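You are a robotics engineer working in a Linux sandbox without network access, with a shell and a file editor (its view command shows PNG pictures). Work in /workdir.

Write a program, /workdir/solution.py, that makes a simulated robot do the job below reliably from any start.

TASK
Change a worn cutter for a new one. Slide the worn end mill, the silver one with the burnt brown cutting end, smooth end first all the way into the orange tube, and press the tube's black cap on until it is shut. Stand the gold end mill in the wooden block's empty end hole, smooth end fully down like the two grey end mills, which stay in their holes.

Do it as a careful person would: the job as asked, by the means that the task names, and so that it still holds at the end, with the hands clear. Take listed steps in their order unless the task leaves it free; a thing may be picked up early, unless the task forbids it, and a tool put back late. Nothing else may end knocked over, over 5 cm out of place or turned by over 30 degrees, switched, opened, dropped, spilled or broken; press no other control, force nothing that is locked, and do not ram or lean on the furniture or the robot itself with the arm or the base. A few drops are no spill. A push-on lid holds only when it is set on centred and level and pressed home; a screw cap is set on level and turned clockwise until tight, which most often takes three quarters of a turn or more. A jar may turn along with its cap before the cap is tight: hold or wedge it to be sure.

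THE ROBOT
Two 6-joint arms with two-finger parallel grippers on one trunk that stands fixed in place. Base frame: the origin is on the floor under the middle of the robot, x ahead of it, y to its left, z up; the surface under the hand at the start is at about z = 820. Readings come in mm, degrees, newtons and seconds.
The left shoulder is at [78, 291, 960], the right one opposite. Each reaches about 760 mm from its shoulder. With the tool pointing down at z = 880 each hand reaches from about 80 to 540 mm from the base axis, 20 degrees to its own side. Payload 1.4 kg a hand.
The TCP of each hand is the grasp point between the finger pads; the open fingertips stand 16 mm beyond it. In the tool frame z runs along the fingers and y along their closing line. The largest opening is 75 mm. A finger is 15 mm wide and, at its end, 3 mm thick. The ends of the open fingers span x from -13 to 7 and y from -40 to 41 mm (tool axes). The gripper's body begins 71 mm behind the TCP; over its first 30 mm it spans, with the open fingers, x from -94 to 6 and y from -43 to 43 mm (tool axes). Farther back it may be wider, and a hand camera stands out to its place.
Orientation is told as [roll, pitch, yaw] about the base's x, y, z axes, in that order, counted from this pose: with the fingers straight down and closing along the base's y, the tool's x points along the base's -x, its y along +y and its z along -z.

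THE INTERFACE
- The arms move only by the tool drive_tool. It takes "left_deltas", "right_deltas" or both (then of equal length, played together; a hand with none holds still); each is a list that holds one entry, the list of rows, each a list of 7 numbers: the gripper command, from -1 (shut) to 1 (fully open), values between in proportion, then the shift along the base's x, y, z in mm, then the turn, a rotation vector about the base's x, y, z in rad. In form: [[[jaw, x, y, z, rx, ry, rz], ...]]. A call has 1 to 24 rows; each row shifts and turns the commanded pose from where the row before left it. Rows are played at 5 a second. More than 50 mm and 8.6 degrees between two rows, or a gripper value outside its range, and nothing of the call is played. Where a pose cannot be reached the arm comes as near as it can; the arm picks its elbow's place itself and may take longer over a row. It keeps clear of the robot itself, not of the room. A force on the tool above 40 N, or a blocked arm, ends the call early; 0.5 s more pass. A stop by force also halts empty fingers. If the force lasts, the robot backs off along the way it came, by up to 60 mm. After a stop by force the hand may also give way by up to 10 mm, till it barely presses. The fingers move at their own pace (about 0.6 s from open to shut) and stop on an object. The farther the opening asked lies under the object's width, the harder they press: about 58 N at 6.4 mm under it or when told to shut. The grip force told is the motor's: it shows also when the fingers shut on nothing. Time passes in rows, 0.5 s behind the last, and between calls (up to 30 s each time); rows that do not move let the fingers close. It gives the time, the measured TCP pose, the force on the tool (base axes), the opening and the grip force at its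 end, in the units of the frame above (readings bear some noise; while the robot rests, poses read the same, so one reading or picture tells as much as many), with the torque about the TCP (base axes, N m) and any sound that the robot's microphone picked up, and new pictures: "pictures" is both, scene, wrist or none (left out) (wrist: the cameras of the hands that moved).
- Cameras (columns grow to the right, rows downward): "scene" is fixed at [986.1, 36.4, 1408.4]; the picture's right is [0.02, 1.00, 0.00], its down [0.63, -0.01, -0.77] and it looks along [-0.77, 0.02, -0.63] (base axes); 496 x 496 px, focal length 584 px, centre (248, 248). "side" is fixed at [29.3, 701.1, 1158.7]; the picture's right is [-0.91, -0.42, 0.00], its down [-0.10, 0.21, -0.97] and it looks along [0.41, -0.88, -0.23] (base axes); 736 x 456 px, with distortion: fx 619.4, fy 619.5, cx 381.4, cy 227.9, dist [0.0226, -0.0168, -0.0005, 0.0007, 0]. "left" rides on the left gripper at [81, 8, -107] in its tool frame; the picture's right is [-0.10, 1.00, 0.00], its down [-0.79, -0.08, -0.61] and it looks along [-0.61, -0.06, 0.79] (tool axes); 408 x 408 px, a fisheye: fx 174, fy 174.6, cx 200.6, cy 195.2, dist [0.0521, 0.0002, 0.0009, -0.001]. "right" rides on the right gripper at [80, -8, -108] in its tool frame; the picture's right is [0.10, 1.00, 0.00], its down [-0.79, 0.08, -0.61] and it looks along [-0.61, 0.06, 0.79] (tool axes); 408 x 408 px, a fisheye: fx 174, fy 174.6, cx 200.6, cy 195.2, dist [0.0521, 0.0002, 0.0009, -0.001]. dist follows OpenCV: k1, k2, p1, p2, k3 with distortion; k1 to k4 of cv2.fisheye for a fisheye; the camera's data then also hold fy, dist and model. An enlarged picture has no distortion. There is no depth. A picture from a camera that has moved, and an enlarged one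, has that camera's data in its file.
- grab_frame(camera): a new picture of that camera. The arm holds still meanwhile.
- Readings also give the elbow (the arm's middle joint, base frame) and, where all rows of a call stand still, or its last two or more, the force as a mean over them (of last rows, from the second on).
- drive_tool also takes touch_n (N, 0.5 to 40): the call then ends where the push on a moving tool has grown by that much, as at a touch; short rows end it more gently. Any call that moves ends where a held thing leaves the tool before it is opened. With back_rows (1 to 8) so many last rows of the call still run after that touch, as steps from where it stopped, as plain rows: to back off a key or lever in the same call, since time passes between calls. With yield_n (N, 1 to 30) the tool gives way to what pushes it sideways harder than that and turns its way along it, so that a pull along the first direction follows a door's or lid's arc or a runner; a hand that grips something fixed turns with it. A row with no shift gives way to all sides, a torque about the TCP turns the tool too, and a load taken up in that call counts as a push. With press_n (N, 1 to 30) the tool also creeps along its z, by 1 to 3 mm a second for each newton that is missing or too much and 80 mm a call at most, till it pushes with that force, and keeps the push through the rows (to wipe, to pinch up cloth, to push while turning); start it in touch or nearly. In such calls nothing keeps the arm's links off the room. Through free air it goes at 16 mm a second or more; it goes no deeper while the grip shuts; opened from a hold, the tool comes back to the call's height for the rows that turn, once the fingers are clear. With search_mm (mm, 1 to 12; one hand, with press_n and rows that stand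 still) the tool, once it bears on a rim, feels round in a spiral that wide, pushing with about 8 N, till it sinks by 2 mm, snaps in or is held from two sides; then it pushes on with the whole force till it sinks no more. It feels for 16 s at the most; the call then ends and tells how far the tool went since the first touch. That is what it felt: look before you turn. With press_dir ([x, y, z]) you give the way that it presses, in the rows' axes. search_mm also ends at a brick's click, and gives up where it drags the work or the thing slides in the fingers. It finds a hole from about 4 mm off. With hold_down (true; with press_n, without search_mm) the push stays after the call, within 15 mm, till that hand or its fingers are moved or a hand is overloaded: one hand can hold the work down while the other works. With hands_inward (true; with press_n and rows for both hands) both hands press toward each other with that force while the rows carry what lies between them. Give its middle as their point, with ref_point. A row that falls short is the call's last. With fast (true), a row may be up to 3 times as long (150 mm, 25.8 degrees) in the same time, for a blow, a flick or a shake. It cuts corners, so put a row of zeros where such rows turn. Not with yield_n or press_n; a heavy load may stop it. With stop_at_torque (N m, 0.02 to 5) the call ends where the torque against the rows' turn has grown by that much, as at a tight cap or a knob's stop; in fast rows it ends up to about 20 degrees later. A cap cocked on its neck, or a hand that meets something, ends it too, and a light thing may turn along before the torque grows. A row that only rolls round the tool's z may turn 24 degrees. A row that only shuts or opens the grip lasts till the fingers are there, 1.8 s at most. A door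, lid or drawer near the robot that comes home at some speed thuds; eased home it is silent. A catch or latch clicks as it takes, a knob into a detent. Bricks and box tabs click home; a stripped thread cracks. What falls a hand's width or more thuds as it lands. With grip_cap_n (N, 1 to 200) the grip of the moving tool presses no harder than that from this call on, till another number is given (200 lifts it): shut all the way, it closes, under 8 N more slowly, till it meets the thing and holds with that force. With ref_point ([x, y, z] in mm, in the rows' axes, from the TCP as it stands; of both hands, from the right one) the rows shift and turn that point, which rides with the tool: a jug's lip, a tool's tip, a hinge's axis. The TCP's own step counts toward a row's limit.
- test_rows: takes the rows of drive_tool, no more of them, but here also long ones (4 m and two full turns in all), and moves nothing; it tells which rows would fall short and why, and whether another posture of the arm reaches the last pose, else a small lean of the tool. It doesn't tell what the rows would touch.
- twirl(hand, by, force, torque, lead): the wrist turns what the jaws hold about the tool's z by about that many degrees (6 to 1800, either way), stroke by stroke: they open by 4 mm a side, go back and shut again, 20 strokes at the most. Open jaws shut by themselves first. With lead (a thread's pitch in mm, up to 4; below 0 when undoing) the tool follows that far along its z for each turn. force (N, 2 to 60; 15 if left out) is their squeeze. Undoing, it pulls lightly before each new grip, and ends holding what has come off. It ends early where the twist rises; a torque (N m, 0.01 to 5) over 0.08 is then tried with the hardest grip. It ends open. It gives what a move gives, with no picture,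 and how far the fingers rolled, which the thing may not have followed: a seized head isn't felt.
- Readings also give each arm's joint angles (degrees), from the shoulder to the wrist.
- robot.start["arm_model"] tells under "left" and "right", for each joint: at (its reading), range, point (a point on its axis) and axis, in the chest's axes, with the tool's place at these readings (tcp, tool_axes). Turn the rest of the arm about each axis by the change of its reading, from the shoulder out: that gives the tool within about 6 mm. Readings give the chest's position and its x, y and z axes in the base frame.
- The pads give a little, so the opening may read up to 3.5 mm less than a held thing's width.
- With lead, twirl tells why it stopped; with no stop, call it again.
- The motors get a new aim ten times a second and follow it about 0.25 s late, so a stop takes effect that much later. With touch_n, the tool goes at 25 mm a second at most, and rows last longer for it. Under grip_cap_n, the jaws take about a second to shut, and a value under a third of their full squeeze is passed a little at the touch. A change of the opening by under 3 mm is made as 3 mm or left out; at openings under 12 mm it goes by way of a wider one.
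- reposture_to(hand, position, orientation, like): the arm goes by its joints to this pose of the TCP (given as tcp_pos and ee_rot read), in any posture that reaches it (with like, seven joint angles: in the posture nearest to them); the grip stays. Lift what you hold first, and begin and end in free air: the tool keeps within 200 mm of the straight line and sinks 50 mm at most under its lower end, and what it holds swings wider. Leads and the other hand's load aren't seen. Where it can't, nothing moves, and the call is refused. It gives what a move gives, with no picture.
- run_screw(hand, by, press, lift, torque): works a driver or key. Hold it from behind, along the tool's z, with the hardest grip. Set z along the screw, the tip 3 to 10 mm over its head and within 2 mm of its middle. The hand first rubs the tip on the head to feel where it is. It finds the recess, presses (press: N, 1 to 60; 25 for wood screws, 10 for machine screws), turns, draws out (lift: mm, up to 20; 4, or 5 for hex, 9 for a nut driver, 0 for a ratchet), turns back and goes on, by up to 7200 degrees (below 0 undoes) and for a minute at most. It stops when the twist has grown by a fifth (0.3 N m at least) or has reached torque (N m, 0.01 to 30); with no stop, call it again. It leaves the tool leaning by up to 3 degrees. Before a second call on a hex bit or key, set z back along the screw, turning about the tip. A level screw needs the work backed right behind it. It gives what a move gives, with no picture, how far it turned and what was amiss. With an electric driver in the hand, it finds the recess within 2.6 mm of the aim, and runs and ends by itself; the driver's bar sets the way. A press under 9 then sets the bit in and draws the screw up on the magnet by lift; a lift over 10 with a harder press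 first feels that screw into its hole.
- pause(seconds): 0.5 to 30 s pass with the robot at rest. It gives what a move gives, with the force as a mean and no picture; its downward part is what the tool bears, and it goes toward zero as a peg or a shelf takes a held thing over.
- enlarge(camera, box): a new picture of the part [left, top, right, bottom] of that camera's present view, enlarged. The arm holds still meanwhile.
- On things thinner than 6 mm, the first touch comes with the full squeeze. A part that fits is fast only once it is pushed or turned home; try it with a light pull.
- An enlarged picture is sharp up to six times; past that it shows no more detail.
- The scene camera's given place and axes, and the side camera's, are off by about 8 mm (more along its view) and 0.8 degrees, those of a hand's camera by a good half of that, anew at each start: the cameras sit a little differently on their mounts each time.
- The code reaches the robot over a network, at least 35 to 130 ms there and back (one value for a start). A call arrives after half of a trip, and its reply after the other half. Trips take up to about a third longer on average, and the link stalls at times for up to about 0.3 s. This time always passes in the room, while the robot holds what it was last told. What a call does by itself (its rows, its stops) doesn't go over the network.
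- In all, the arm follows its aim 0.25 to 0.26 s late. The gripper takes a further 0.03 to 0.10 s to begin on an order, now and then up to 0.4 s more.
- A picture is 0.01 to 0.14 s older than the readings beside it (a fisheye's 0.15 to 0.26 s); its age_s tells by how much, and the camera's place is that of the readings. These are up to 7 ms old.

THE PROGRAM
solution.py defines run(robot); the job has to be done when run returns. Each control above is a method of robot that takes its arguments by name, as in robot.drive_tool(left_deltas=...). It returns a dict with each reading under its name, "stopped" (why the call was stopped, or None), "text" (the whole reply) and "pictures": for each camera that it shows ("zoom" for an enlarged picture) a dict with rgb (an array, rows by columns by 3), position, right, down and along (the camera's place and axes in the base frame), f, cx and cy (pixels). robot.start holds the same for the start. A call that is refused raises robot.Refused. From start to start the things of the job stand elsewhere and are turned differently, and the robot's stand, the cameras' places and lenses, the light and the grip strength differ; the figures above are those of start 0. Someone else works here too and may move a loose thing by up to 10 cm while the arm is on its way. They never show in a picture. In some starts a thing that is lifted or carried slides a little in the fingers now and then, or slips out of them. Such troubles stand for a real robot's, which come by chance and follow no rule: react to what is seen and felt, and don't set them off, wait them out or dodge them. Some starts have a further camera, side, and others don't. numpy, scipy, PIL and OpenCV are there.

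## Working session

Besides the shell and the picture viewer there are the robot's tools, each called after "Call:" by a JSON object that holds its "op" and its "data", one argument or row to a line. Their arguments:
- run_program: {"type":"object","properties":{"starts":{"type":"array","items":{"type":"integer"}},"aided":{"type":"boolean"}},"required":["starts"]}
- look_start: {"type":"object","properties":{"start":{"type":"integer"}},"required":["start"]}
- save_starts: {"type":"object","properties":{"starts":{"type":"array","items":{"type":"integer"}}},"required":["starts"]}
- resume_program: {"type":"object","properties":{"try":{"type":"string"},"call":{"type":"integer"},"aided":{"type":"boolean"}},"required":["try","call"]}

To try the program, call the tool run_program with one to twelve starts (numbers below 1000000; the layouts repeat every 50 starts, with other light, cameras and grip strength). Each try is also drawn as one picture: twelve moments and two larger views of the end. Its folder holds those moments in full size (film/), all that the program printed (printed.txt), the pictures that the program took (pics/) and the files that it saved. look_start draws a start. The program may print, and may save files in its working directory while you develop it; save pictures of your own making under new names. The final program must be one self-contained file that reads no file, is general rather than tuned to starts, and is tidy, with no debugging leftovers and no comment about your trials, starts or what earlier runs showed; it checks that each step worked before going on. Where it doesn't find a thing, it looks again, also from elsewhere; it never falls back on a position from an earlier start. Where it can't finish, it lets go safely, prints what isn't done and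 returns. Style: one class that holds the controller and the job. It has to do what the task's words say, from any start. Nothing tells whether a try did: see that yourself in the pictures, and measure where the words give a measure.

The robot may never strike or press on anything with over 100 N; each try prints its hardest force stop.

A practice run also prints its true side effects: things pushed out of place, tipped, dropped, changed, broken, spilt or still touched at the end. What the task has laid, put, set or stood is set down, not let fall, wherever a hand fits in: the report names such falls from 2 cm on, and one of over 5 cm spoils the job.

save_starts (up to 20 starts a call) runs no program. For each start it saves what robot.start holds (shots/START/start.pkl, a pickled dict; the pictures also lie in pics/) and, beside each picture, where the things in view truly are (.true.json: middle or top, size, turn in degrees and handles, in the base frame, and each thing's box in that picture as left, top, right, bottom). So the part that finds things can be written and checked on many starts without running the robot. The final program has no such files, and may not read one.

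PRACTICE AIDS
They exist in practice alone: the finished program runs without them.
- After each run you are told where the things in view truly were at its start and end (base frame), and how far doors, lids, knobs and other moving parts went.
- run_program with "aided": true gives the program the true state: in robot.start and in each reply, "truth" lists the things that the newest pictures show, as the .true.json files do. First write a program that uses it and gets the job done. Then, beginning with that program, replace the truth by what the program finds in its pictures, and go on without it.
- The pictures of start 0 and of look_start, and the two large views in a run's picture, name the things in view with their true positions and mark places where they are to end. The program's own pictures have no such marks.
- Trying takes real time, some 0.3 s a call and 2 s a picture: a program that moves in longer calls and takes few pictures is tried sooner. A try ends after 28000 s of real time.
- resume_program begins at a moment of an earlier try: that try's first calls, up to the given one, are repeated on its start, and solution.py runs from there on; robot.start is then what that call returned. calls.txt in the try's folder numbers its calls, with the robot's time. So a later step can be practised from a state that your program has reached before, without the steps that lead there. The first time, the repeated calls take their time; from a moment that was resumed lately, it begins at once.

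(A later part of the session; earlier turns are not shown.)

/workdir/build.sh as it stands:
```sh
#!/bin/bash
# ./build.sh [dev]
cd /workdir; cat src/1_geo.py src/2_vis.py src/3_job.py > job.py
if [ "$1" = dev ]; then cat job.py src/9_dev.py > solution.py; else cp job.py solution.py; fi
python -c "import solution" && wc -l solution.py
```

```bash
cd /workdir && cat src/9_dev.py | head -100; cat tr.sh; ./build.sh dev
```

```text
# ---------------- development only ----------------
import pickle, time, traceback
np.set_printoptions(precision=1, suppress=True, linewidth=220)
TRUE = {'tube': 'end mill tube', 'cap': 'tube cap', 'block': 'end mill block', 'worn': 'worn 12 mm end mill', 'gold': '12 mm end mill'}
def slant(R): return np.degrees(np.arccos(np.clip(R[2, 2], -1, 1)))
class Tap:
    def __init__(s, robot): s.r = robot; s.start = robot.start; s.Refused = robot.Refused; s.n = 0; s.log = []; s.truth = robot.start.get('truth'); s.t = 0
    def __getattr__(s, k):
        def call(**kw):
            r = getattr(s.r, k)(**kw); s.n += 1; s.truth = r.get('truth', s.truth) if r.get('pictures') else s.truth; s.t = r.get('time_s', s.t)
            s.log.append((k, kw, r))
            ex = [l[:200] for l in r['text'].split('\n') if 'heard' in l or 'stopped' in l.lower() or 'short' in l]
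            if ex: s.say(ex)
            return r
        return call
    def say(s, *a):
        with open('trace.txt', 'a') as f: print(f'[{s.n} {s.t:.0f}s]', *a, file=f)
class Dev(Job):
    moves = []; fits = []
    def say(s, *a): s.robot.say(*a)
    def true(s, name):
        c = [np.array(t['centre']) for t in s.robot.truth or [] if t['name'] == TRUE.get(name)]
        return min(c, key=lambda x: np.linalg.norm(x - s.middle(name))) if c else None
    def picture(s, *a):
        p = super().picture(*a); p['n'] = s.robot.n; return p
    def fit(s, picture, name, *a):
        before = s.snapshot(); ok = super().fit(picture, name, *a); s.fits.append((picture['n'], name, ok, before, s.snapshot(), s.lenses[picture['camera']]['white']))
        if not ok: s.say('  fit FAILED', picture['camera'], name, len(s.edges(picture, name)[0]))
        return ok
    def adopt(s, picture, name, centre, yaw):
        old = s.middle(name); ok = super().adopt(picture, name, centre, yaw); s.say('  adopt', picture['camera'], name, ok, old, '->', centre, round(yaw)); return ok
    def report(s, names):
        return ' '.join(f"{n}{s.middle(n) - s.true(n) if s.true(n) is not None else s.middle(n)}" for n in names if n in SIZES)
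    def survey(s, camera):
        seen = super().survey(camera); s.say(' survey', camera, s.report(seen)); return seen
    def inspect(s, camera, names, *a, **k):
        seen = super().inspect(camera, names, *a, **k); s.say(' inspect', camera, s.report(seen), *[f'cert {s.bodies[n].certainty:.2f}' for n in seen if n in ('gold', 'block')]); return seen
    def play(s, hand, aims, *a, **k):
        arm = s.arms[hand]; q0 = arm.q
        try:
            r = super().play(hand, aims, *a, **k)
            if s.tip: p, R = s.pose(hand); s.say('  push', p + R @ s.tip[1] - s.mouth('tube'), 'F', np.array(r[hand + '_wrist_force']), 'aim-q', arm.aim - arm.q)
            return r
        finally: s.moves.append((s.robot.n, hand, q0, np.array(aims), arm.q, arm.sag, s.droop(hand, arm.q), arm.load))
    def glide(s, hand, p, *a, **k):
        r = super().glide(hand, p, *a, **k); s.say('  glide', hand, p, 'err', s.pose(hand)[0] - p); return r
    def settle(s, hand, p, *a):
        n = s.robot.n; super().settle(hand, p, *a); s.say('  settle', s.robot.n - n, 'err', s.pose(hand)[0] - p, 'sag', s.arms[hand].sag.round(2).tolist())
    def pick(s, name, grip):
        s.say('PICK', name, grip.hand[0], int(grip.along), grip.heading, grip.tilt, f'e{grip.ease:.1f}'); r = super().pick(name, grip); s.say(' picked', r, s.arms[grip.hand].width); return r
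    def lay(s, hand, p, R): s.say('LAY', p, round(bearing(R[:, 2]))); return super().lay(hand, p, R)
    def push(s, hand, tip, forces):
        s.say('PRESS tilt', round(180 - slant(s.pose(hand)[1])), 'q', s.arms[hand].q); s.tip = hand, tip
        try: return super().push(hand, tip, forces)
        finally: s.tip = None
    tip = None
    def measure(s, name):
        r = super().measure(name); h = s.bodies[name]; hand = h.holder
        s.say(' MEASURE landing', s.landing(hand, name)[0].round(2).tolist(), 'h', round(-s.sunk(name), 1), 'slant', round(slant(s.pose(name)[1]), 1), 'held', h.p, h.R[:, 2].round(3).tolist(), r); return r
    def trim(s, hand, name, goal, tol):
        n = s.robot.n; super().trim(hand, name, goal, tol); s.say(' trim', s.robot.n - n, s.landing(hand, name)[0].round(2).tolist())
    def dip(s, hand, name, depth):
        r = super().dip(hand, name, depth); s.say('DIP', name, r, s.pose(name)[0] - s.mouth(HOSTS[name])); return r
    def depth(s, name):
        r = super().depth(name); s.say('DEPTH', name, round(r, 2), s.bodies[name].p, round(slant(s.pose(name)[1]), 1)); return r
    def turn_round(s, name): s.say(' TURN', name); super().turn_round(name)
    def tube_filled(s):
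        pics = []; old = s.picture
        s.picture = lambda *a: pics.append(old(*a)) or pics[-1]
        try: r = super().tube_filled()
        finally: del s.picture
        spots = s.mouth('tube') + [q * toward(a) for q in (1.5, 3, 4.5, 6, 7) for a in range(0, 360, 15)]
        c = colours(pics[-1], spots) + 0.05; a, b = np.percentile(c[:, 2] / c[:, 0], 92), 1; v = unit(pics[-1]['eye'] - s.mouth('tube')); s.say('FILLED', r, round(a / b, 2), 'elev', round(np.degrees(np.arcsin(v[2])))); return r
    def watch(s, hand, point):
        n = s.robot.n; super().watch(hand, point); s.say(' WATCH', hand, s.pose(hand)[0] if s.robot.n > n else 'NONE')
    def clear_hands(s):
        s.say('CLEAR'); super().clear_hands()
def run(robot):
    global print
    tap = Tap(robot); job = None; import builtins; old = builtins.print
    def print(*a, **k):
        old(*a, **k)
        if not k: tap.say('PRINT', *a)
    try: job = Dev(tap); job.run()
    finally:
        pickle.dump(dict(start=tap.start, log=tap.log, moves=Dev.moves, fits=Dev.fits), open('log.pkl', 'wb'))
        if job: tap.say('END errors', *[a.error for a in job.arms.values()])
#!/bin/bash
for d in runs/$1*; do echo "== $d $(tail -1 $d/trace.txt | cut -d' ' -f1-2)"; grep -E "${2:-PICK|LAY|DIP|DEPTH|heard|PRINT|short|FILLED|adopt.*True}" $d/trace.txt | sed -E "s/\{'hand': '(.)[a-z]*', 'along': ([0-9]+)[.0]*, 'heading': (-?[0-9]+), 'tilt': (-?[0-9]+).*/\1 \2 \3 \4/; s/ +/ /g; s/ [0-9]+s\]/]/" | grep -v "560. 0." | cut -c1-110 | head -${3:-45} | tr '\n' ';'; echo; done
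1657 solution.py
```

Call:
{"op": "run_program", "data": {
  "starts": [101,105,111,113,117,119,152,157,160,166,171,174],
  "aided": false
}}

```text
start 101: the program ran to its end; ended at 663 s after 349 calls; force stops 0; side effects: none; picture: runs/035_start101/film.png
truly, at the start (base frame, mm): worn 12 mm end mill middle [343.0, 0.0, 826.0], turned -90.0 degrees; tube top [481.0, -77.0, 824.0], turned -151.0 degrees; end mill tube middle [481.0, -77.0, 866.0], turned -151.0 degrees; 12 mm end mill middle [459.0, 50.0, 826.0], turned -90.0 degrees; fourth block hole top [620.0, -37.0, 828.0], turned -90.0 degrees; tool holder middle [362.0, 403.0, 1087.0], turned -90.0 degrees; tube cap middle [360.0, -90.0, 829.0], turned -90.0 degrees; tool holder middle [449.0, 411.0, 1082.0], turned -90.0 degrees; tool holder middle [554.0, 417.0, 1090.0], turned -90.0 degrees; 12 mm end mill middle [620.0, 1.0, 869.0], turned -50.0 degrees; collet middle [626.0, -240.0, 844.0], turned -90.0 degrees; end mill block middle [620.0, 20.0, 838.0], turned -90.0 degrees; 12 mm end mill middle [620.0, 77.0, 869.0], turned -90.0 degrees
truly, at the end (base frame, mm): worn 12 mm end mill middle [479.0, -78.0, 865.0], turned 159.0 degrees; tube top [480.0, -78.0, 824.0], turned -151.0 degrees; end mill tube middle [480.0, -78.0, 866.0], turned -151.0 degrees; 12 mm end mill middle [620.0, -38.0, 869.0], turned 74.0 degrees; fourth block hole top [620.0, -37.0, 828.0], turned -90.0 degrees; tool holder middle [362.0, 403.0, 1087.0], turned -90.0 degrees; tool holder middle [449.0, 411.0, 1082.0], turned -90.0 degrees; tool holder middle [554.0, 417.0, 1090.0], turned -90.0 degrees
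truly, parts that move: bench scale tare button slides from 0 (shut) to 2 (open) mm: -0 at the start, -0 to -0 on the way, -0 at the end
Setback: the fingers have lost the gold.
Setback: the fingers have lost the gold.
Setback: the fingers have lost the gold.
Done.

start 105: the program ran to its end; ended at 766 s after 411 calls; force stops 0; side effects: none; picture: runs/035_start105/film.png
truly, at the start (base frame, mm): worn 12 mm end mill middle [444.0, 50.0, 826.0], turned -90.0 degrees; tube top [450.0, -104.0, 824.0], turned -123.0 degrees; end mill tube middle [450.0, -104.0, 866.0], turned -123.0 degrees; 12 mm end mill middle [558.0, 100.0, 826.0], turned -90.0 degrees; fourth block hole top [720.0, 13.0, 828.0], turned -90.0 degrees; tool holder middle [462.0, 453.0, 1087.0], turned -90.0 degrees; tool holder middle [549.0, 461.0, 1082.0], turned -90.0 degrees; tube cap middle [460.0, -40.0, 829.0], turned -90.0 degrees; tool holder middle [654.0, 467.0, 1090.0], turned -90.0 degrees
truly, at the end (base frame, mm): worn 12 mm end mill middle [446.0, -104.0, 865.0], turned -28.0 degrees; tube top [449.0, -103.0, 824.0], turned -123.0 degrees; end mill tube middle [449.0, -103.0, 866.0], turned -123.0 degrees; 12 mm end mill middle [719.0, 14.0, 869.0], turned 102.0 degrees; fourth block hole top [720.0, 13.0, 828.0], turned -90.0 degrees; tool holder middle [462.0, 453.0, 1087.0], turned -90.0 degrees; tool holder middle [549.0, 461.0, 1082.0], turned -90.0 degrees; tube cap middle [449.0, -103.0, 906.0], turned -73.0 degrees
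truly, parts that move: bench scale tare button slides from 0 (shut) to 2 (open) mm: -0 at the start, -0 to -0 on the way, -0 at the end; measure button slides from 0 (shut) to 4 (open) mm: -0 at the start, -0 to -0 on the way, -0 at the end
Setback: the fingers have lost the worn.
Setback: the fingers have lost the worn.
Setback: the fingers have lost the worn.
Done.

start 111: the program ran to its end; ended at 548 s after 302 calls; force stops 0; side effects: none; picture: runs/035_start111/film.png
truly, at the start (base frame, mm): worn 12 mm end mill middle [443.0, 0.0, 826.0], turned -90.0 degrees; tube top [461.0, -131.0, 824.0], turned -93.0 degrees; end mill tube middle [461.0, -131.0, 866.0], turned -93.0 degrees; 12 mm end mill middle [559.0, 50.0, 826.0], turned -90.0 degrees; fourth block hole top [720.0, -37.0, 828.0], turned -90.0 degrees; tool holder middle [462.0, 403.0, 1087.0], turned -90.0 degrees; tool holder middle [549.0, 411.0, 1082.0], turned -90.0 degrees; tube cap middle [460.0, -90.0, 829.0], turned -90.0 degrees; tool holder middle [654.0, 417.0, 1090.0], turned -90.0 degrees; collet nut middle [720.0, 220.0, 927.0], turned -90.0 degrees; collet chuck middle [720.0, 220.0, 882.0], turned -90.0 degrees
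truly, at the end (base frame, mm): worn 12 mm end mill middle [457.0, -130.0, 865.0], turned 57.0 degrees; tube top [458.0, -131.0, 824.0], turned -93.0 degrees; end mill tube middle [458.0, -131.0, 866.0], turned -93.0 degrees; 12 mm end mill middle [721.0, -37.0, 869.0], turned 95.0 degrees; fourth block hole top [720.0, -37.0, 828.0], turned -90.0 degrees; tool holder middle [462.0, 403.0, 1087.0], turned -90.0 degrees; tool holder middle [549.0, 411.0, 1082.0], turned -90.0 degrees; tube cap middle [458.0, -131.0, 906.0], turned -157.0 degrees
truly, parts that move: bench scale tare button slides from 0 (shut) to 2 (open) mm: -0 at the start, -0 to -0 on the way, -0 at the end
Done.

start 113: the program ran to its end; ended at 506 s after 289 calls; force stops 0; side effects: none; picture: runs/035_start113/film.png
truly, at the start (base frame, mm): worn 12 mm end mill middle [394.0, 50.0, 826.0], turned -90.0 degrees; tube top [419.0, 8.0, 824.0], turned 25.0 degrees; end mill tube middle [419.0, 8.0, 866.0], turned 25.0 degrees; 12 mm end mill middle [509.0, 100.0, 826.0], turned -90.0 degrees; fourth block hole top [670.0, 13.0, 828.0], turned -90.0 degrees; tube cap middle [410.0, -40.0, 829.0], turned -90.0 degrees; tool holder middle [412.0, 453.0, 1087.0], turned -90.0 degrees; tool holder middle [499.0, 461.0, 1082.0], turned -90.0 degrees; collet nut middle [670.0, 270.0, 927.0], turned -90.0 degrees; 12 mm end mill middle [670.0, 127.0, 869.0], turned -90.0 degrees; collet chuck middle [670.0, 270.0, 882.0], turned -90.0 degrees; 12 mm end mill middle [670.0, 51.0, 869.0], turned -50.0 degrees; end mill block middle [670.0, 70.0, 838.0], turned -90.0 degrees; tool holder middle [604.0, 467.0, 1090.0], turned -90.0 degrees
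truly, at the end (base frame, mm): worn 12 mm end mill middle [416.0, 10.0, 865.0], turned 65.0 degrees; tube top [417.0, 9.0, 824.0], turned 27.0 degrees; end mill tube middle [417.0, 10.0, 866.0], turned 27.0 degrees; 12 mm end mill middle [669.0, 13.0, 869.0], turned 132.0 degrees; fourth block hole top [670.0, 13.0, 828.0], turned -90.0 degrees; tool holder middle [412.0, 453.0, 1087.0], turned -90.0 degrees; tool holder middle [499.0, 461.0, 1082.0], turned -90.0 degrees; tool holder middle [604.0, 467.0, 1090.0], turned -90.0 degrees
truly, parts that move: bench scale tare button slides from 0 (shut) to 2 (open) mm: -0 at the start, -0 to -0 on the way, -0 at the end; main switch turns from 0 (shut) to 90 (open) degrees: 90 at the start, 90 to 90 on the way, 90 at the end
Done.

start 117: the program ran to its end; ended at 547 s after 294 calls; force stops 0; side effects: none; picture: runs/035_start117/film.png
truly, at the start (base frame, mm): worn 12 mm end mill middle [344.0, 50.0, 826.0], turned -90.0 degrees; tube top [467.0, 48.0, 824.0], turned -165.0 degrees; end mill tube middle [467.0, 48.0, 866.0], turned -165.0 degrees; 12 mm end mill middle [459.0, 100.0, 826.0], turned -90.0 degrees; fourth block hole top [620.0, 13.0, 828.0], turned -90.0 degrees; tube cap middle [360.0, -40.0, 829.0], turned -90.0 degrees; tool holder middle [362.0, 453.0, 1087.0], turned -90.0 degrees; tool holder middle [449.0, 461.0, 1082.0], turned -90.0 degrees; collet nut middle [620.0, 270.0, 927.0], turned -90.0 degrees; 12 mm end mill middle [620.0, 127.0, 869.0], turned -90.0 degrees; collet chuck middle [620.0, 270.0, 882.0], turned -90.0 degrees; 12 mm end mill middle [620.0, 51.0, 869.0], turned -50.0 degrees; end mill block middle [620.0, 70.0, 838.0], turned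 -90.0 degrees; tool holder middle [554.0, 467.0, 1090.0], turned -90.0 degrees; collet middle [626.0, -190.0, 844.0], turned -90.0 degrees; collet middle [626.0, -242.0, 844.0], turned -90.0 degrees
truly, at the end (base frame, mm): worn 12 mm end mill middle [467.0, 49.0, 865.0], turned 158.0 degrees; tube top [466.0, 49.0, 824.0], turned -165.0 degrees; end mill tube middle [466.0, 49.0, 866.0], turned -165.0 degrees; 12 mm end mill middle [619.0, 12.0, 869.0], turned 103.0 degrees; fourth block hole top [620.0, 13.0, 828.0], turned -90.0 degrees; tool holder middle [362.0, 453.0, 1087.0], turned -90.0 degrees; tool holder middle [449.0, 461.0, 1082.0], turned -90.0 degrees; tool holder middle [554.0, 467.0, 1090.0], turned -90.0 degrees
truly, parts that move: bench scale tare button slides from 0 (shut) to 2 (open) mm: -0 at the start, -0 to -0 on the way, -0 at the end; measure button slides from 0 (shut) to 4 (open) mm: -0 at the start, -0 to -0 on the way, -0 at the end; runout button slides from 0 (shut) to 4 (open) mm: -0 at the start, -0 to -0 on the way, -0 at the end; main switch turns from 0 (shut) to 90 (open) degrees: 90 at the start, 90 to 90 on the way, 90 at the end; clamp switch turns from 0 (shut) to 90 (open) degrees: 0 at the start, 0 to 0 on the way, 0 at the end
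Setback: the fingers have lost the worn.
Done.

start 119: the program ran to its end; ended at 618 s after 352 calls; force stops 0; side effects: none; picture: runs/035_start119/film.png
truly, at the start (base frame, mm): worn 12 mm end mill middle [393.0, 0.0, 826.0], turned -90.0 degrees; tube top [458.0, -174.0, 824.0], turned 130.0 degrees; end mill tube middle [458.0, -174.0, 866.0], turned 130.0 degrees; 12 mm end mill middle [509.0, 50.0, 826.0], turned -90.0 degrees; fourth block hole top [670.0, -37.0, 828.0], turned -90.0 degrees; tool holder middle [412.0, 403.0, 1087.0], turned -90.0 degrees; tool holder middle [499.0, 411.0, 1082.0], turned -90.0 degrees; tube cap middle [410.0, -90.0, 829.0], turned -90.0 degrees; tool holder middle [604.0, 417.0, 1090.0], turned -90.0 degrees; collet nut middle [670.0, 220.0, 927.0], turned -90.0 degrees; collet chuck middle [670.0, 220.0, 882.0], turned -90.0 degrees; collet middle [676.0, -240.0, 844.0], turned -90.0 degrees; collet middle [676.0, -292.0, 844.0], turned -90.0 degrees; collet middle [676.0, -344.0, 844.0], turned -90.0 degrees; collet tray middle [700.0, -290.0, 829.0], turned -88.0 degrees; collet middle [726.0, -240.0, 844.0], turned -90.0 degrees
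truly, at the end (base frame, mm): worn 12 mm end mill middle [456.0, -173.0, 865.0], turned -17.0 degrees; tube top [457.0, -174.0, 824.0], turned 130.0 degrees; end mill tube middle [457.0, -174.0, 866.0], turned 130.0 degrees; 12 mm end mill middle [670.0, -36.0, 869.0], turned 9.0 degrees; fourth block hole top [670.0, -37.0, 828.0], turned -90.0 degrees; tool holder middle [412.0, 403.0, 1087.0], turned -90.0 degrees; tool holder middle [499.0, 411.0, 1082.0], turned -90.0 degrees; tube cap middle [457.0, -174.0, 906.0], turned -86.0 degrees; tool holder middle [604.0, 417.0, 1090.0], turned -90.0 degrees
truly, parts that move: bench scale tare button slides from 0 (shut) to 2 (open) mm: -0 at the start, -0 to -0 on the way, -0 at the end; measure button slides from 0 (shut) to 4 (open) mm: -0 at the start, -0 to -0 on the way, -0 at the end
Setback: the fingers have lost the worn.
Setback: the fingers have lost the worn.
Setback: the fingers have lost the gold.
Done.

start 152: the program ran to its end; ended at 482 s after 280 calls; force stops 0; side effects: none; picture: runs/035_start152/film.png
truly, at the start (base frame, mm): worn 12 mm end mill middle [444.0, 100.0, 826.0], turned -90.0 degrees; tube top [499.0, -51.0, 824.0], turned -172.0 degrees; end mill tube middle [499.0, -51.0, 866.0], turned -172.0 degrees; 12 mm end mill middle [559.0, 150.0, 826.0], turned -90.0 degrees; fourth block hole top [720.0, 63.0, 828.0], turned -90.0 degrees; tube cap middle [460.0, 10.0, 829.0], turned -90.0 degrees; tool holder middle [462.0, 503.0, 1087.0], turned -90.0 degrees; tool holder middle [549.0, 511.0, 1082.0], turned -90.0 degrees
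truly, at the end (base frame, mm): worn 12 mm end mill middle [496.0, -51.0, 865.0], turned 76.0 degrees; tube top [497.0, -51.0, 824.0], turned -173.0 degrees; end mill tube middle [497.0, -51.0, 866.0], turned -173.0 degrees; 12 mm end mill middle [722.0, 63.0, 869.0], turned 73.0 degrees; fourth block hole top [721.0, 63.0, 828.0], turned -90.0 degrees; tube cap middle [497.0, -51.0, 906.0], turned -46.0 degrees; tool holder middle [462.0, 503.0, 1087.0], turned -90.0 degrees; 12 mm end mill middle [721.0, 101.0, 869.0], turned -50.0 degrees; 12 mm end mill middle [720.0, 177.0, 869.0], turned -90.0 degrees; end mill block middle [721.0, 120.0, 838.0], turned -90.0 degrees
truly, parts that move: bench scale tare button slides from 0 (shut) to 2 (open) mm: -0 at the start, -0 to -0 on the way, -0 at the end; measure button slides from 0 (shut) to 4 (open) mm: -0 at the start, -0 to -0 on the way, -0 at the end
Done.

start 157: the program ran to its end; ended at 472 s after 256 calls; force stops 0; side effects: none; picture: runs/035_start157/film.png
truly, at the start (base frame, mm): worn 12 mm end mill middle [394.0, 50.0, 826.0], turned -90.0 degrees; tube top [501.0, 8.0, 824.0], turned 86.0 degrees; end mill tube middle [501.0, 8.0, 866.0], turned 86.0 degrees; 12 mm end mill middle [508.0, 100.0, 826.0], turned -90.0 degrees; fourth block hole top [670.0, 13.0, 828.0], turned -90.0 degrees; tube cap middle [410.0, -40.0, 829.0], turned -90.0 degrees; tool holder middle [412.0, 453.0, 1087.0], turned -90.0 degrees; tool holder middle [499.0, 461.0, 1082.0], turned -90.0 degrees; 12 mm end mill middle [670.0, 127.0, 869.0], turned -90.0 degrees; 12 mm end mill middle [670.0, 51.0, 869.0], turned -50.0 degrees
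truly, at the end (base frame, mm): worn 12 mm end mill middle [498.0, 9.0, 865.0], turned 73.0 degrees; tube top [500.0, 9.0, 824.0], turned 86.0 degrees; end mill tube middle [500.0, 9.0, 866.0], turned 86.0 degrees; 12 mm end mill middle [536.0, 34.0, 826.0], turned -94.0 degrees; fourth block hole top [670.0, 13.0, 828.0], turned -90.0 degrees; tool holder middle [604.0, 467.0, 1090.0], turned -90.0 degrees
truly, parts that move: bench scale tare button slides from 0 (shut) to 2 (open) mm: -0 at the start, -0 to -0 on the way, -0 at the end
Setback: the fingers did not get the gold.
Setback: no hand can get at the gold.
Setback: no hand can get at the gold.
Setback: no hand can get at the gold.
Setback: no hand can get at the gold.
Setback: no hand can get at the gold.
Setback: no hand can get at the gold.
Setback: no hand can get at the gold.
Not done: standing the gold end mill in the block.

start 160: the program ran to its end; ended at 615 s after 336 calls; force stops 0; side effects: none; picture: runs/035_start160/film.png
truly, at the start (base frame, mm): worn 12 mm end mill middle [394.0, 50.0, 826.0], turned -90.0 degrees; tube top [403.0, -98.0, 824.0], turned 93.0 degrees; end mill tube middle [403.0, -98.0, 866.0], turned 93.0 degrees; 12 mm end mill middle [508.0, 100.0, 826.0], turned -90.0 degrees; fourth block hole top [670.0, 13.0, 828.0], turned -90.0 degrees; tube cap middle [410.0, -40.0, 829.0], turned -90.0 degrees; tool holder middle [412.0, 453.0, 1087.0], turned -90.0 degrees; tool holder middle [499.0, 461.0, 1082.0], turned -90.0 degrees; 12 mm end mill middle [670.0, 127.0, 869.0], turned -90.0 degrees; 12 mm end mill middle [670.0, 51.0, 869.0], turned -50.0 degrees
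truly, at the end (base frame, mm): worn 12 mm end mill middle [399.0, -94.0, 865.0], turned 54.0 degrees; tube top [401.0, -95.0, 824.0], turned 93.0 degrees; end mill tube middle [401.0, -94.0, 866.0], turned 93.0 degrees; 12 mm end mill middle [669.0, 12.0, 869.0], turned 124.0 degrees; fourth block hole top [670.0, 13.0, 828.0], turned -90.0 degrees; tube cap middle [400.0, -94.0, 906.0], turned -65.0 degrees; tool holder middle [412.0, 453.0, 1087.0], turned -90.0 degrees; 12 mm end mill middle [670.0, 127.0, 869.0], turned -90.0 degrees; 12 mm end mill middle [670.0, 51.0, 869.0], turned -50.0 degrees; collet nut middle [670.0, 270.0, 927.0], turned -90.0 degrees; end mill block middle [670.0, 70.0, 838.0], turned -90.0 degrees; tool holder middle [499.0, 461.0, 1082.0], turned -90.0 degrees; collet chuck middle [670.0, 270.0, 882.0], turned -90.0 degrees; tool holder middle [604.0, 467.0, 1090.0], turned -90.0 degrees
truly, parts that move: bench scale tare button slides from 0 (shut) to 2 (open) mm: -0 at the start, -0 to -0 on the way, -0 at the end; measure button slides from 0 (shut) to 4 (open) mm: -0 at the start, -0 to -0 on the way, -0 at the end; runout button slides from 0 (shut) to 4 (open) mm: -0 at the start, -0 to -0 on the way, -0 at the end; main switch turns from 0 (shut) to 90 (open) degrees: 90 at the start, 90 to 90 on the way, 90 at the end
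Done.

start 166: the program ran to its end; ended at 510 s after 299 calls; force stops 0; side effects: none; picture: runs/035_start166/film.png
truly, at the start (base frame, mm): worn 12 mm end mill middle [344.0, 50.0, 826.0], turned -90.0 degrees; tube top [427.0, -185.0, 824.0], turned 89.0 degrees; end mill tube middle [427.0, -185.0, 866.0], turned 89.0 degrees; 12 mm end mill middle [459.0, 100.0, 826.0], turned -90.0 degrees; fourth block hole top [620.0, 13.0, 828.0], turned -90.0 degrees; tube cap middle [360.0, -40.0, 829.0], turned -90.0 degrees; collet middle [626.0, -242.0, 844.0], turned -90.0 degrees; collet middle [626.0, -190.0, 844.0], turned -90.0 degrees; collet middle [626.0, -294.0, 844.0], turned -90.0 degrees; 12 mm end mill middle [620.0, 51.0, 869.0], turned -50.0 degrees; tool holder middle [362.0, 453.0, 1087.0], turned -90.0 degrees; 12 mm end mill middle [620.0, 127.0, 869.0], turned -90.0 degrees; collet tray middle [650.0, -240.0, 829.0], turned -88.0 degrees; end mill block middle [620.0, 70.0, 838.0], turned -90.0 degrees; collet nut middle [620.0, 270.0, 927.0], turned -90.0 degrees; collet middle [676.0, -190.0, 844.0], turned -90.0 degrees
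truly, at the end (base frame, mm): worn 12 mm end mill middle [426.0, -186.0, 865.0], turned 121.0 degrees; tube top [426.0, -186.0, 824.0], turned 89.0 degrees; end mill tube middle [426.0, -186.0, 866.0], turned 89.0 degrees; 12 mm end mill middle [620.0, 12.0, 869.0], turned 141.0 degrees; fourth block hole top [620.0, 13.0, 828.0], turned -90.0 degrees; tool holder middle [362.0, 453.0, 1087.0], turned -90.0 degrees; tool holder middle [449.0, 461.0, 1082.0], turned -90.0 degrees; tube cap middle [426.0, -185.0, 906.0], turned -116.0 degrees; tool holder middle [554.0, 467.0, 1090.0], turned -90.0 degrees
truly, parts that move: measure button slides from 0 (shut) to 4 (open) mm: -0 at the start, -0 to -0 on the way, -0 at the end; bench scale tare button slides from 0 (shut) to 2 (open) mm: -0 at the start, -0 to -0 on the way, -0 at the end; runout button slides from 0 (shut) to 4 (open) mm: -0 at the start, -0 to -0 on the way, -0 at the end; main switch turns from 0 (shut) to 90 (open) degrees: 90 at the start, 90 to 90 on the way, 90 at the end
Done.

start 171: the program ran to its end; ended at 599 s after 323 calls; force stops 0; side effects: none; picture: runs/035_start171/film.png
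truly, at the start (base frame, mm): worn 12 mm end mill middle [444.0, 100.0, 826.0], turned -90.0 degrees; tube top [434.0, -65.0, 824.0], turned 51.0 degrees; end mill tube middle [434.0, -65.0, 866.0], turned 51.0 degrees; 12 mm end mill middle [558.0, 150.0, 826.0], turned -90.0 degrees; fourth block hole top [720.0, 63.0, 828.0], turned -90.0 degrees; tube cap middle [460.0, 10.0, 829.0], turned -90.0 degrees; tool holder middle [462.0, 503.0, 1087.0], turned -90.0 degrees; tool holder middle [549.0, 511.0, 1082.0], turned -90.0 degrees; 12 mm end mill middle [720.0, 177.0, 869.0], turned -90.0 degrees
truly, at the end (base frame, mm): worn 12 mm end mill middle [433.0, -65.0, 865.0], turned 58.0 degrees; tube top [433.0, -65.0, 824.0], turned 51.0 degrees; end mill tube middle [433.0, -65.0, 866.0], turned 51.0 degrees; 12 mm end mill middle [721.0, 63.0, 869.0], turned 76.0 degrees; fourth block hole top [720.0, 63.0, 828.0], turned -90.0 degrees
truly, parts that move: bench scale tare button slides from 0 (shut) to 2 (open) mm: -0 at the start, -0 to -0 on the way, -0 at the end
Done.

start 174: the program ran to its end; ended at 501 s after 289 calls; force stops 0; side effects: none; picture: runs/035_start174/film.png
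truly, at the start (base frame, mm): worn 12 mm end mill middle [394.0, 50.0, 826.0], turned -90.0 degrees; tube top [480.0, -97.0, 824.0], turned -82.0 degrees; end mill tube middle [480.0, -97.0, 866.0], turned -82.0 degrees; 12 mm end mill middle [509.0, 100.0, 826.0], turned -90.0 degrees; fourth block hole top [670.0, 13.0, 828.0], turned -90.0 degrees; tube cap middle [410.0, -40.0, 829.0], turned -90.0 degrees; tool holder middle [412.0, 453.0, 1087.0], turned -90.0 degrees; tool holder middle [499.0, 461.0, 1082.0], turned -90.0 degrees; collet nut middle [670.0, 270.0, 927.0], turned -90.0 degrees; 12 mm end mill middle [670.0, 127.0, 869.0], turned -90.0 degrees; 12 mm end mill middle [670.0, 51.0, 869.0], turned -50.0 degrees; collet chuck middle [670.0, 270.0, 882.0], turned -90.0 degrees; collet middle [676.0, -190.0, 844.0], turned -90.0 degrees; end mill block middle [670.0, 70.0, 838.0], turned -90.0 degrees; collet middle [676.0, -242.0, 844.0], turned -90.0 degrees; tool holder middle [604.0, 467.0, 1090.0], turned -90.0 degrees
truly, at the end (base frame, mm): worn 12 mm end mill middle [477.0, -97.0, 865.0], turned 121.0 degrees; tube top [479.0, -97.0, 824.0], turned -82.0 degrees; end mill tube middle [479.0, -97.0, 866.0], turned -82.0 degrees; 12 mm end mill middle [669.0, 13.0, 869.0], turned 152.0 degrees; fourth block hole top [670.0, 13.0, 828.0], turned -90.0 degrees; tool holder middle [412.0, 453.0, 1087.0], turned -90.0 degrees; tool holder middle [499.0, 461.0, 1082.0], turned -90.0 degrees; tool holder middle [604.0, 467.0, 1090.0], turned -90.0 degrees; tube cap middle [479.0, -97.0, 906.0], turned -93.0 degrees
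truly, parts that move: bench scale tare button slides from 0 (shut) to 2 (open) mm: -0 at the start, -0 to -0 on the way, -0 at the end; measure button slides from 0 (shut) to 4 (open) mm: -0 at the start, -0 to -0 on the way, -0 at the end
Setback: the fingers have lost the worn.
Done.
```

```bash
cd /workdir && grep -n "PICK gold" runs/035_start157/trace.txt; awk '/PICK gold/{f=1} f' runs/035_start157/trace.txt | cut -c1-200 | head -90
```

```text
128:[231 426s] PICK gold l 72 180 34 e12.0
[231 426s] PICK gold l 72 180 34 e12.0
[235 436s]  survey scene tube[500.5   8.5 866.1] block[671.6  69.2 838. ] gold[509.5 100.  826. ]
[236 436s]  survey left tube[500.6   8.5 866.1] block[671.5  69.4 838. ] gold[509.3 100.3 826. ]
[237 440s]   glide left [478.8 100.3 867.2] err [-4.2  1.9 -3.7]
[239 446s]   settle 2 err [-1.6 -0.4  0.1] sag [-0.07, 0.33, -0.97, 0.59, 0.03, 0.11]
[240 446s]  inspect left gold[509.4 100.4 826. ] cert 1.34
[241 449s]   glide left [478.9 100.4 838.7] err [-1.6  0.  -0.6]
[242 449s]   fit FAILED left gold 72
[242 449s]  inspect left 
[244 452s] PRINT Setback: the fingers did not get the gold.
[244 452s] CLEAR
[245 455s]   glide left [478.4  99.4 967.2] err [-1.7  0.5 -0.3]
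[249 464s]   fit FAILED scene gold 72
[249 464s]   adopt scene gold True [509.4 100.4 826. ] -> [534.8  31.3 826. ] 176
[250 464s]  inspect scene gold[537.5  34.4 826. ] cert 0.68
[250 464s]  survey scene tube[500.3   8.4 866.1] block[671.4  69.4 838. ] gold[537.5  34.4 826. ]
[250 464s] PRINT Setback: no hand can get at the gold.
[250 464s] CLEAR
[251 464s]  survey scene tube[500.2   8.3 866.1] block[671.4  69.4 838. ] gold[537.4  34.2 826. ]
[251 464s] PRINT Setback: no hand can get at the gold.
[251 464s] CLEAR
[252 464s]  survey scene tube[500.1   8.2 866.1] block[671.4  69.5 838. ] gold[537.3  33.9 826. ]
[252 464s] PRINT Setback: no hand can get at the gold.
[252 464s] CLEAR
[253 464s]  survey scene tube[500.1   8.1 866.1] block[671.5  69.5 838. ] gold[537.1  33.7 826. ]
[253 464s] PRINT Setback: no hand can get at the gold.
[253 464s] CLEAR
[254 464s]  survey scene tube[500.    8.1 866.1] block[671.5  69.5 838. ] gold[537.1  33.6 826. ]
[254 464s] PRINT Setback: no hand can get at the gold.
[254 464s] CLEAR
[255 464s]  survey scene tube[500.    8.1 866.1] block[671.5  69.5 838. ] gold[537.   33.6 826. ]
[255 464s] PRINT Setback: no hand can get at the gold.
[255 464s] CLEAR
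[256 464s]  survey scene tube[500.    8.1 866.1] block[671.5  69.5 838. ] gold[537.   33.5 826. ]
[256 464s] PRINT Setback: no hand can get at the gold.
[256 464s] CLEAR
[256 464s] PRINT Not done: standing the gold end mill in the block.
[256 464s] END errors [ 0.5  0.4 -0.9  1.5  2.6  0.8  0.  -0.   0.  -0.  -0.  -0. ] [ 0.3 -0.8  0.8  0.2  1.4  2.1 -0.  -0.   0.   0.  -0.  -0. ]
```

View /workdir/runs/035_start157/film.png

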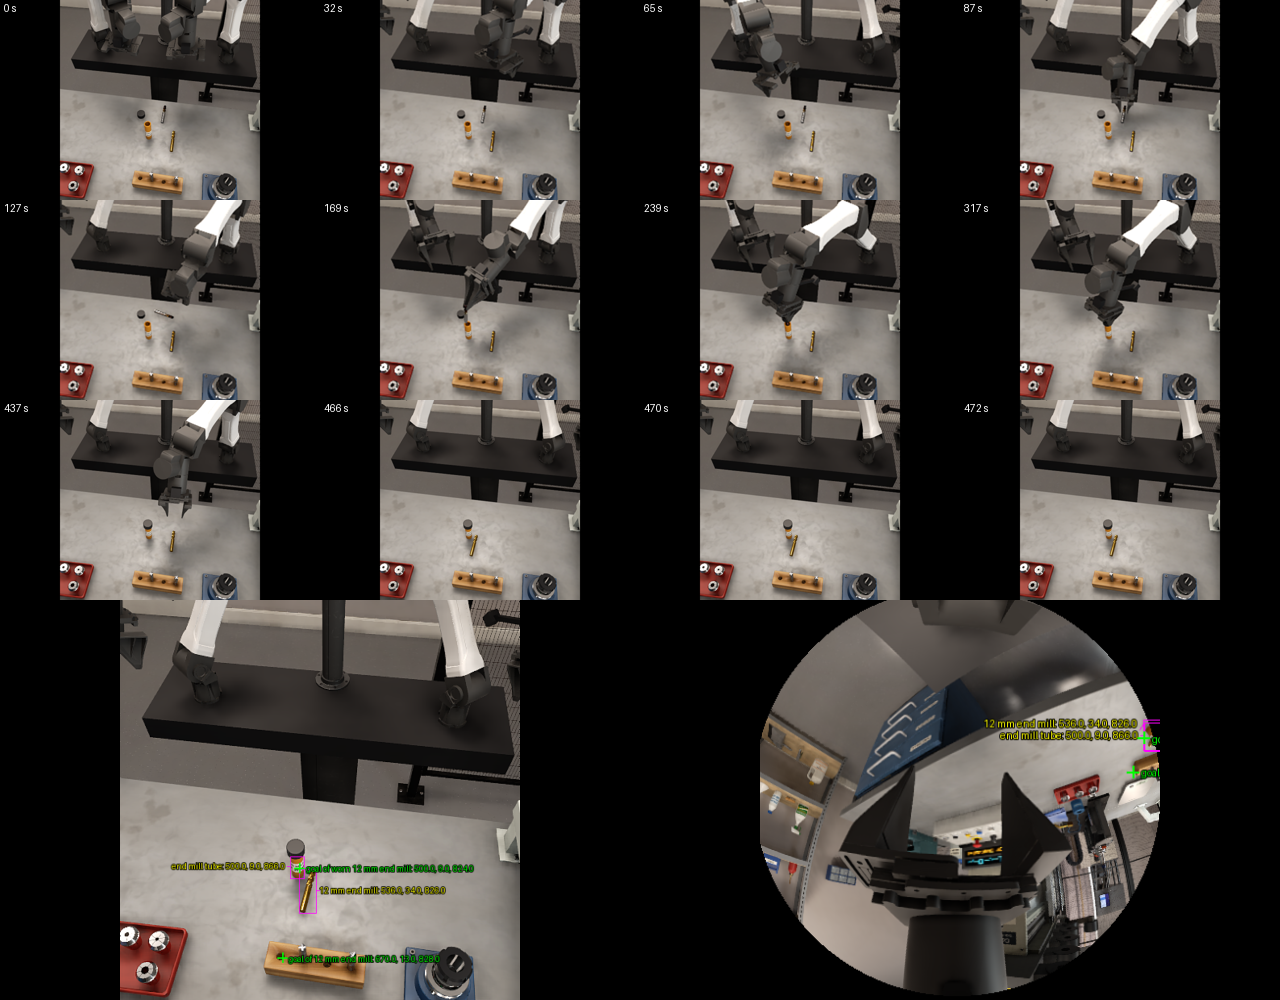

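```bash
cd /workdir && cat t_plan.py | head -60; cat off.py | head -50; for d in runs/02[5-9]* runs/03*; do [ -f $d/trace.txt ] && awk -v d=$d '/lost the/{lost=$NF; sub(/\./,"",lost)} /adopt.*True/{ if ($0 !~ /\[560\. +0\./) { tag=($5==lost)?"LOST":"MOVED"; print d, tag, $0; if ($5==lost) lost="" } }' $d/trace.txt; done | sed -E 's/ +/ /g; s/runs\///' | grep MOVED | cut -c1-130 | head -70
```

```text
from off import *
def plan(j,label):
    t0=time.time(); out=[]
    for name in('worn','cap','gold'):
        G=j.grips(name); pts=j.obstacles(name); e,g=j.best_grip(name,*j.pose(name),G,pts); T=None
        if name in MILLS and e<6: T=j.turning(name,G)
        if T and T[0]>e+2:
            e2,g2,pose=T; e3,g3=j.best_grip(name,*pose,G,pts); lay=j.ease(g2.hand,*grip_pose(name,*pose,g2),26,pts)
            out.append(f"{name} {g2.hand[0]}{g2.along}/{g2.heading}/{g2.tilt} e={g2.ease:.1f},{lay:.0f},{e3:.0f},{g3.ease:.0f}")
        else: out.append(f"{name} {g.hand[0]}/{g.heading}/{g.tilt} e={j.ease(g.hand,*grip_pose(name,*j.pose(name),g),g.opening,pts):.1f},{g.ease:.0f}")
        if name!='gold': j.seat(name)
    print(label,' | '.join(out),round(time.time()-t0),flush=True)
if __name__=='__main__':
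    for i in map(int,sys.argv[1:]): plan(true_job(i),i)
import pickle,json,time,glob,sys,re
from job import *
np.set_printoptions(precision=1,suppress=True,linewidth=220)
TRUE={'tube':'end mill tube','cap':'tube cap','block':'end mill block','worn':'worn 12 mm end mill','gold':'12 mm end mill'}
def tile(ims,cols,size,out='a.png'):
    ims=[cv2.resize(i,(size,size),interpolation=cv2.INTER_AREA if i.shape[0]>size else cv2.INTER_CUBIC) for i in ims]
    while len(ims)%cols: ims.append(np.zeros_like(ims[0]))
    cv2.imwrite(out,np.vstack([np.hstack(ims[i:i+cols]) for i in range(0,len(ims),cols)])[...,::-1])
class Fake:
    def __init__(s,i):
        s.start=pickle.load(open(f'shots/{i}/start.pkl','rb')); s.true={}
        for f in glob.glob(f'shots/{i}/pics/*.true.json'):
            J=json.load(open(f)); J=J if isinstance(J,list) else J['things']
            for t in J:
                if t['name']=='fourth block hole': s.true['block']=np.array(t['top'])+[0,57,10]
                for k,n in TRUE.items():
                    if t['name']==n and (k!='gold' or t['tilt']>80): s.true[k]=np.array(t['centre'])
    def grab_frame(s,camera): return dict(pictures={camera:s.start['pictures'][camera]})
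    def enlarge(s,camera,box):
        p=dict(s.start['pictures'][camera]); k=496/(box[2]-box[0]); p['rgb']=cv2.resize(p['rgb'][box[1]:box[3],box[0]:box[2]],(496,496),interpolation=cv2.INTER_CUBIC)
        p['f']*=k; p['cx']=(p['cx']-box[0]+.5)*k-.5; p['cy']=(p['cy']-box[1]+.5)*k-.5; return dict(pictures={'zoom':p})
STARTS=list(range(30))+list(range(50,70))
def true_job(i):
    r=Fake(i); j=Job(r)
    for k,c in r.true.items(): j.put(k,None,*resting(k,c,{'block':90,'gold':180,'worn':180}.get(k,0)),np.zeros(6)); j.bodies[k].known=True
    return j
def drawn(j,pic,names,k=2):
    im=cv2.resize(pic['rgb'],None,fx=k,fy=k,interpolation=cv2.INTER_CUBIC); j.sighted(pic)
    for n in names:
        e,_=j.edges(pic,n); p,R=j.pose(n)
        for a in project(pic,(p+e[:,:3]@R.T-pic['eye'])@pic['axes']): cv2.circle(im,tuple(((a+.5)*k*4-2).astype(int)),5,(0,255,0),-1,cv2.LINE_AA,2)
    return im
class Replay:
    "a logged run"
    def __init__(s,run):
        s.D=pickle.load(open((glob.glob(f'runs/{run}/log.pkl') or glob.glob(f'runs/{run}*/log.pkl'))[0],'rb')); s.start=s.D['start']; s.log=s.D['log']
        s.job=Job(s)
    def grab_frame(s,camera): return next(r for k,kw,r in s.log if k=='grab_frame' and kw['camera']==camera)
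    def at(s,n,name=None,after=False,last=False):
        F=[f for f in s.D['fits'] if f[0]==n and name in(None,f[1])] or [max((f for f in s.D['fits'] if f[0]<n),key=lambda f:f[0])]
        f=F[-1 if last else 0]; s.job.restore(copy.deepcopy(f[4 if after else 3])); k,kw,r=s.log[n-1]
        s.job.read(next(r for k,_,r in s.log[n-1::-1]+[(0,0,s.start)] if 'left_tcp_pos' in r))
        pic=dict(list(r['pictures'].values())[0],camera=kw['camera']); pic['image']=np.float32(pic['rgb']/f[5]); s.truth=r.get('truth')
        return s.job.sighted(pic)
025_start18 MOVED [143 293s] adopt right worn True [505.2 -20.1 826. ] -> [506.9 94.9 826. ] 7
025_start18 MOVED [165 345s] adopt left gold True [512. 104.6 826. ] -> [599.7 114.7 826. ] 176
025_start18 MOVED [315 630s] adopt scene tube True [499.9 -21.3 866.2] -> [757.1 361.3 906.8] 0
025_start23 MOVED [233 408s] adopt scene gold True [516.7 103.2 826. ] -> [507.4 196.7 826. ] 220
025_start5 MOVED [60 119s] adopt scene block True [727.1 79. 838. ] -> [728.7 98.6 838. ] 94
025_start5 MOVED [61 119s] adopt scene worn True [450.2 53.7 826. ] -> [ 468.4 -182. 826. ] 3
025_start5 MOVED [120 218s] adopt scene tube True [456.3 -97.5 866.1] -> [459.4 -91. 866.1] 0
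025_start5 MOVED [153 296s] adopt right worn True [456.3 -97.5 826. ] -> [559.5 101.3 826. ] 9
025_start5 MOVED [174 351s] adopt right worn True [456.3 -97.5 826. ] -> [559.5 99.1 826. ] 162
025_start6 MOVED [62 115s] adopt scene cap True [472.1 -44.5 829. ] -> [ 292.3 -198.2 829. ] 0
026_start1 MOVED [41 78s] adopt left block True [629.7 10.9 838. ] -> [633.5 -9.3 838. ] 93
026_start1 MOVED [76 145s] adopt scene cap True [367.1 -97.2 829. ] -> [ 356.5 -116. 829. ] 0
026_start1 MOVED [77 145s] adopt scene worn True [395.2 -3.1 826. ] -> [376. -76.9 826. ] 153
026_start11 MOVED [46 92s] adopt scene worn True [454.4 3. 826. ] -> [517.1 25. 826. ] 188
026_start14 MOVED [46 90s] adopt scene cap True [360.4 -97.4 829. ] -> [ 362.8 -110.1 829. ] 0
026_start14 MOVED [47 90s] adopt scene worn True [344.6 -6.1 826. ] -> [400.1 -80. 826. ] 176
026_start14 MOVED [138 257s] adopt right worn True [478. -22.9 826. ] -> [734.2 132. 826. ] 12
026_start14 MOVED [178 378s] adopt left worn True [478. -22.9 826. ] -> [448.2 -29.2 826. ] 12
026_start14 MOVED [194 432s] adopt right worn True [478. -22.9 826. ] -> [792.8 148.8 826. ] 196
026_start14 MOVED [254 620s] adopt right worn True [478. -22.9 826. ] -> [792.8 147.6 826. ] 196
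026_start14 MOVED [268 654s] adopt left worn True [478. -22.9 826. ] -> [784.6 128.6 826. ] 169
026_start14 MOVED [315 806s] adopt right worn True [478. -22.9 826. ] -> [792.1 147.2 826. ] 195
026_start14 MOVED [375 993s] adopt right worn True [478. -22.9 826. ] -> [792.7 148.1 826. ] 196
026_start14 MOVED [435 1186s] adopt right worn True [478. -22.9 826. ] -> [790.3 146. 826. ] 196
026_start14 MOVED [495 1374s] adopt right worn True [478. -22.9 826. ] -> [794.7 149.6 826. ] 199
026_start17 MOVED [47 94s] adopt scene worn True [344.1 52.2 826. ] -> [335.5 -6.7 826. ] 182
026_start18 MOVED [42 86s] adopt scene worn True [396.4 52.2 826. ] -> [514.7 90.4 826. ] 18
026_start18 MOVED [43 86s] adopt scene worn True [396.4 52.2 826. ] -> [514.7 90.5 826. ] 18
026_start18 MOVED [68 141s] adopt scene worn True [395.6 53.7 826. ] -> [514.6 90. 826. ] 18
026_start18 MOVED [69 141s] adopt scene worn True [395.6 53.7 826. ] -> [514.5 90.5 826. ] 17
026_start18 MOVED [88 180s] adopt right worn True [389.9 54.1 826. ] -> [406.2 124.8 826. ] 85
026_start18 MOVED [96 197s] adopt left worn True [389.9 54.1 826. ] -> [401.8 127.1 826. ] 73
026_start18 MOVED [99 206s] adopt scene worn True [403.5 128.3 826. ] -> [513.8 91.7 826. ] 15
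026_start18 MOVED [100 206s] adopt scene worn True [403.5 128.3 826. ] -> [514.4 90. 826. ] 18
026_start18 MOVED [125 257s] adopt scene worn True [405.3 127.4 826. ] -> [513. 91.3 826. ] 18
026_start18 MOVED [126 257s] adopt scene worn True [405.3 127.4 826. ] -> [513.1 91.6 826. ] 17
026_start18 MOVED [177 346s] adopt scene worn True [502. -19.3 826. ] -> [512.5 92.4 826. ] 18
026_start26 MOVED [150 301s] adopt right worn True [575.3 -58.9 826. ] -> [573.6 89.8 826. ] 172
026_start26 MOVED [173 364s] adopt right worn True [575.3 -58.9 826. ] -> [567.6 88.9 826. ] 7
026_start26 MOVED [182 391s] adopt right worn True [575.3 -58.9 826. ] -> [568.4 89.5 826. ] 170
026_start26 MOVED [211 472s] adopt right worn True [575.3 -58.9 826. ] -> [573.3 89.8 826. ] 173
026_start26 MOVED [234 535s] adopt right worn True [575.3 -58.9 826. ] -> [568. 88.8 826. ] 6
026_start26 MOVED [243 561s] adopt right worn True [575.3 -58.9 826. ] -> [572.7 89.2 826. ] 170
026_start26 MOVED [272 640s] adopt right worn True [575.3 -58.9 826. ] -> [572.1 89.4 826. ] 171
026_start26 MOVED [295 703s] adopt right worn True [575.3 -58.9 826. ] -> [567.9 88.7 826. ] 7
026_start26 MOVED [305 730s] adopt right worn True [575.3 -58.9 826. ] -> [572.8 89.7 826. ] 171
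026_start26 MOVED [334 811s] adopt right worn True [575.3 -58.9 826. ] -> [572.4 89.9 826. ] 173
026_start26 MOVED [357 873s] adopt right worn True [575.3 -58.9 826. ] -> [567.9 88.9 826. ] 6
026_start26 MOVED [367 900s] adopt right worn True [575.3 -58.9 826. ] -> [570.4 89.5 826. ] 170
026_start26 MOVED [396 979s] adopt right worn True [575.3 -58.9 826. ] -> [572.2 90. 826. ] 171
026_start26 MOVED [419 1042s] adopt right worn True [575.3 -58.9 826. ] -> [567.8 89.1 826. ] 7
026_start26 MOVED [429 1070s] adopt right worn True [575.3 -58.9 826. ] -> [573.9 87.9 826. ] 163
026_start26 MOVED [458 1151s] adopt right worn True [575.3 -58.9 826. ] -> [573.2 89.9 826. ] 171
026_start26 MOVED [481 1215s] adopt right worn True [575.3 -58.9 826. ] -> [567.7 89.8 826. ] 6
026_start26 MOVED [491 1243s] adopt right worn True [575.3 -58.9 826. ] -> [573.3 87.9 826. ] 163
026_start4 MOVED [117 211s] adopt right worn True [ 489.7 -140.6 826. ] -> [568.2 108.8 826. ] 8
026_start4 MOVED [151 301s] adopt right worn True [ 489.7 -140.6 826. ] -> [565.5 108. 826. ] 9
026_start4 MOVED [161 327s] adopt right worn True [ 489.7 -140.6 826. ] -> [571.6 109.2 826. ] 172
026_start4 MOVED [210 463s] adopt right worn True [ 489.7 -140.6 826. ] -> [566.4 108.7 826. ] 10
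026_start4 MOVED [220 490s] adopt right worn True [ 489.7 -140.6 826. ] -> [571.1 109.3 826. ] 172
026_start4 MOVED [234 530s] adopt scene worn True [ 489.7 -140.6 826. ] -> [571.4 128.5 826. ] 350
026_start4 MOVED [278 650s] adopt right worn True [ 489.7 -140.6 826. ] -> [572.8 111.9 826. ] 173
026_start4 MOVED [289 682s] adopt right worn True [ 489.7 -140.6 826. ] -> [565.8 111.3 826. ] 8
026_start4 MOVED [295 695s] adopt right worn True [ 489.7 -140.6 826. ] -> [567.3 110.9 826. ] 9
026_start4 MOVED [307 724s] adopt right worn True [ 489.7 -140.6 826. ] -> [570.4 111.6 826. ] 173
026_start4 MOVED [330 785s] adopt right worn True [ 489.7 -140.6 826. ] -> [565.3 110.2 826. ] 10
026_start4 MOVED [339 810s] adopt right worn True [ 489.7 -140.6 826. ] -> [571.5 112.1 826. ] 172
026_start4 MOVED [350 843s] adopt right worn True [ 489.7 -140.6 826. ] -> [567.5 111.4 826. ] 173
026_start4 MOVED [356 856s] adopt right worn True [ 489.7 -140.6 826. ] -> [566.7 111. 826. ] 9
026_start4 MOVED [390 943s] adopt right worn True [ 489.7 -140.6 826. ] -> [568.2 110.7 826. ] 171
```

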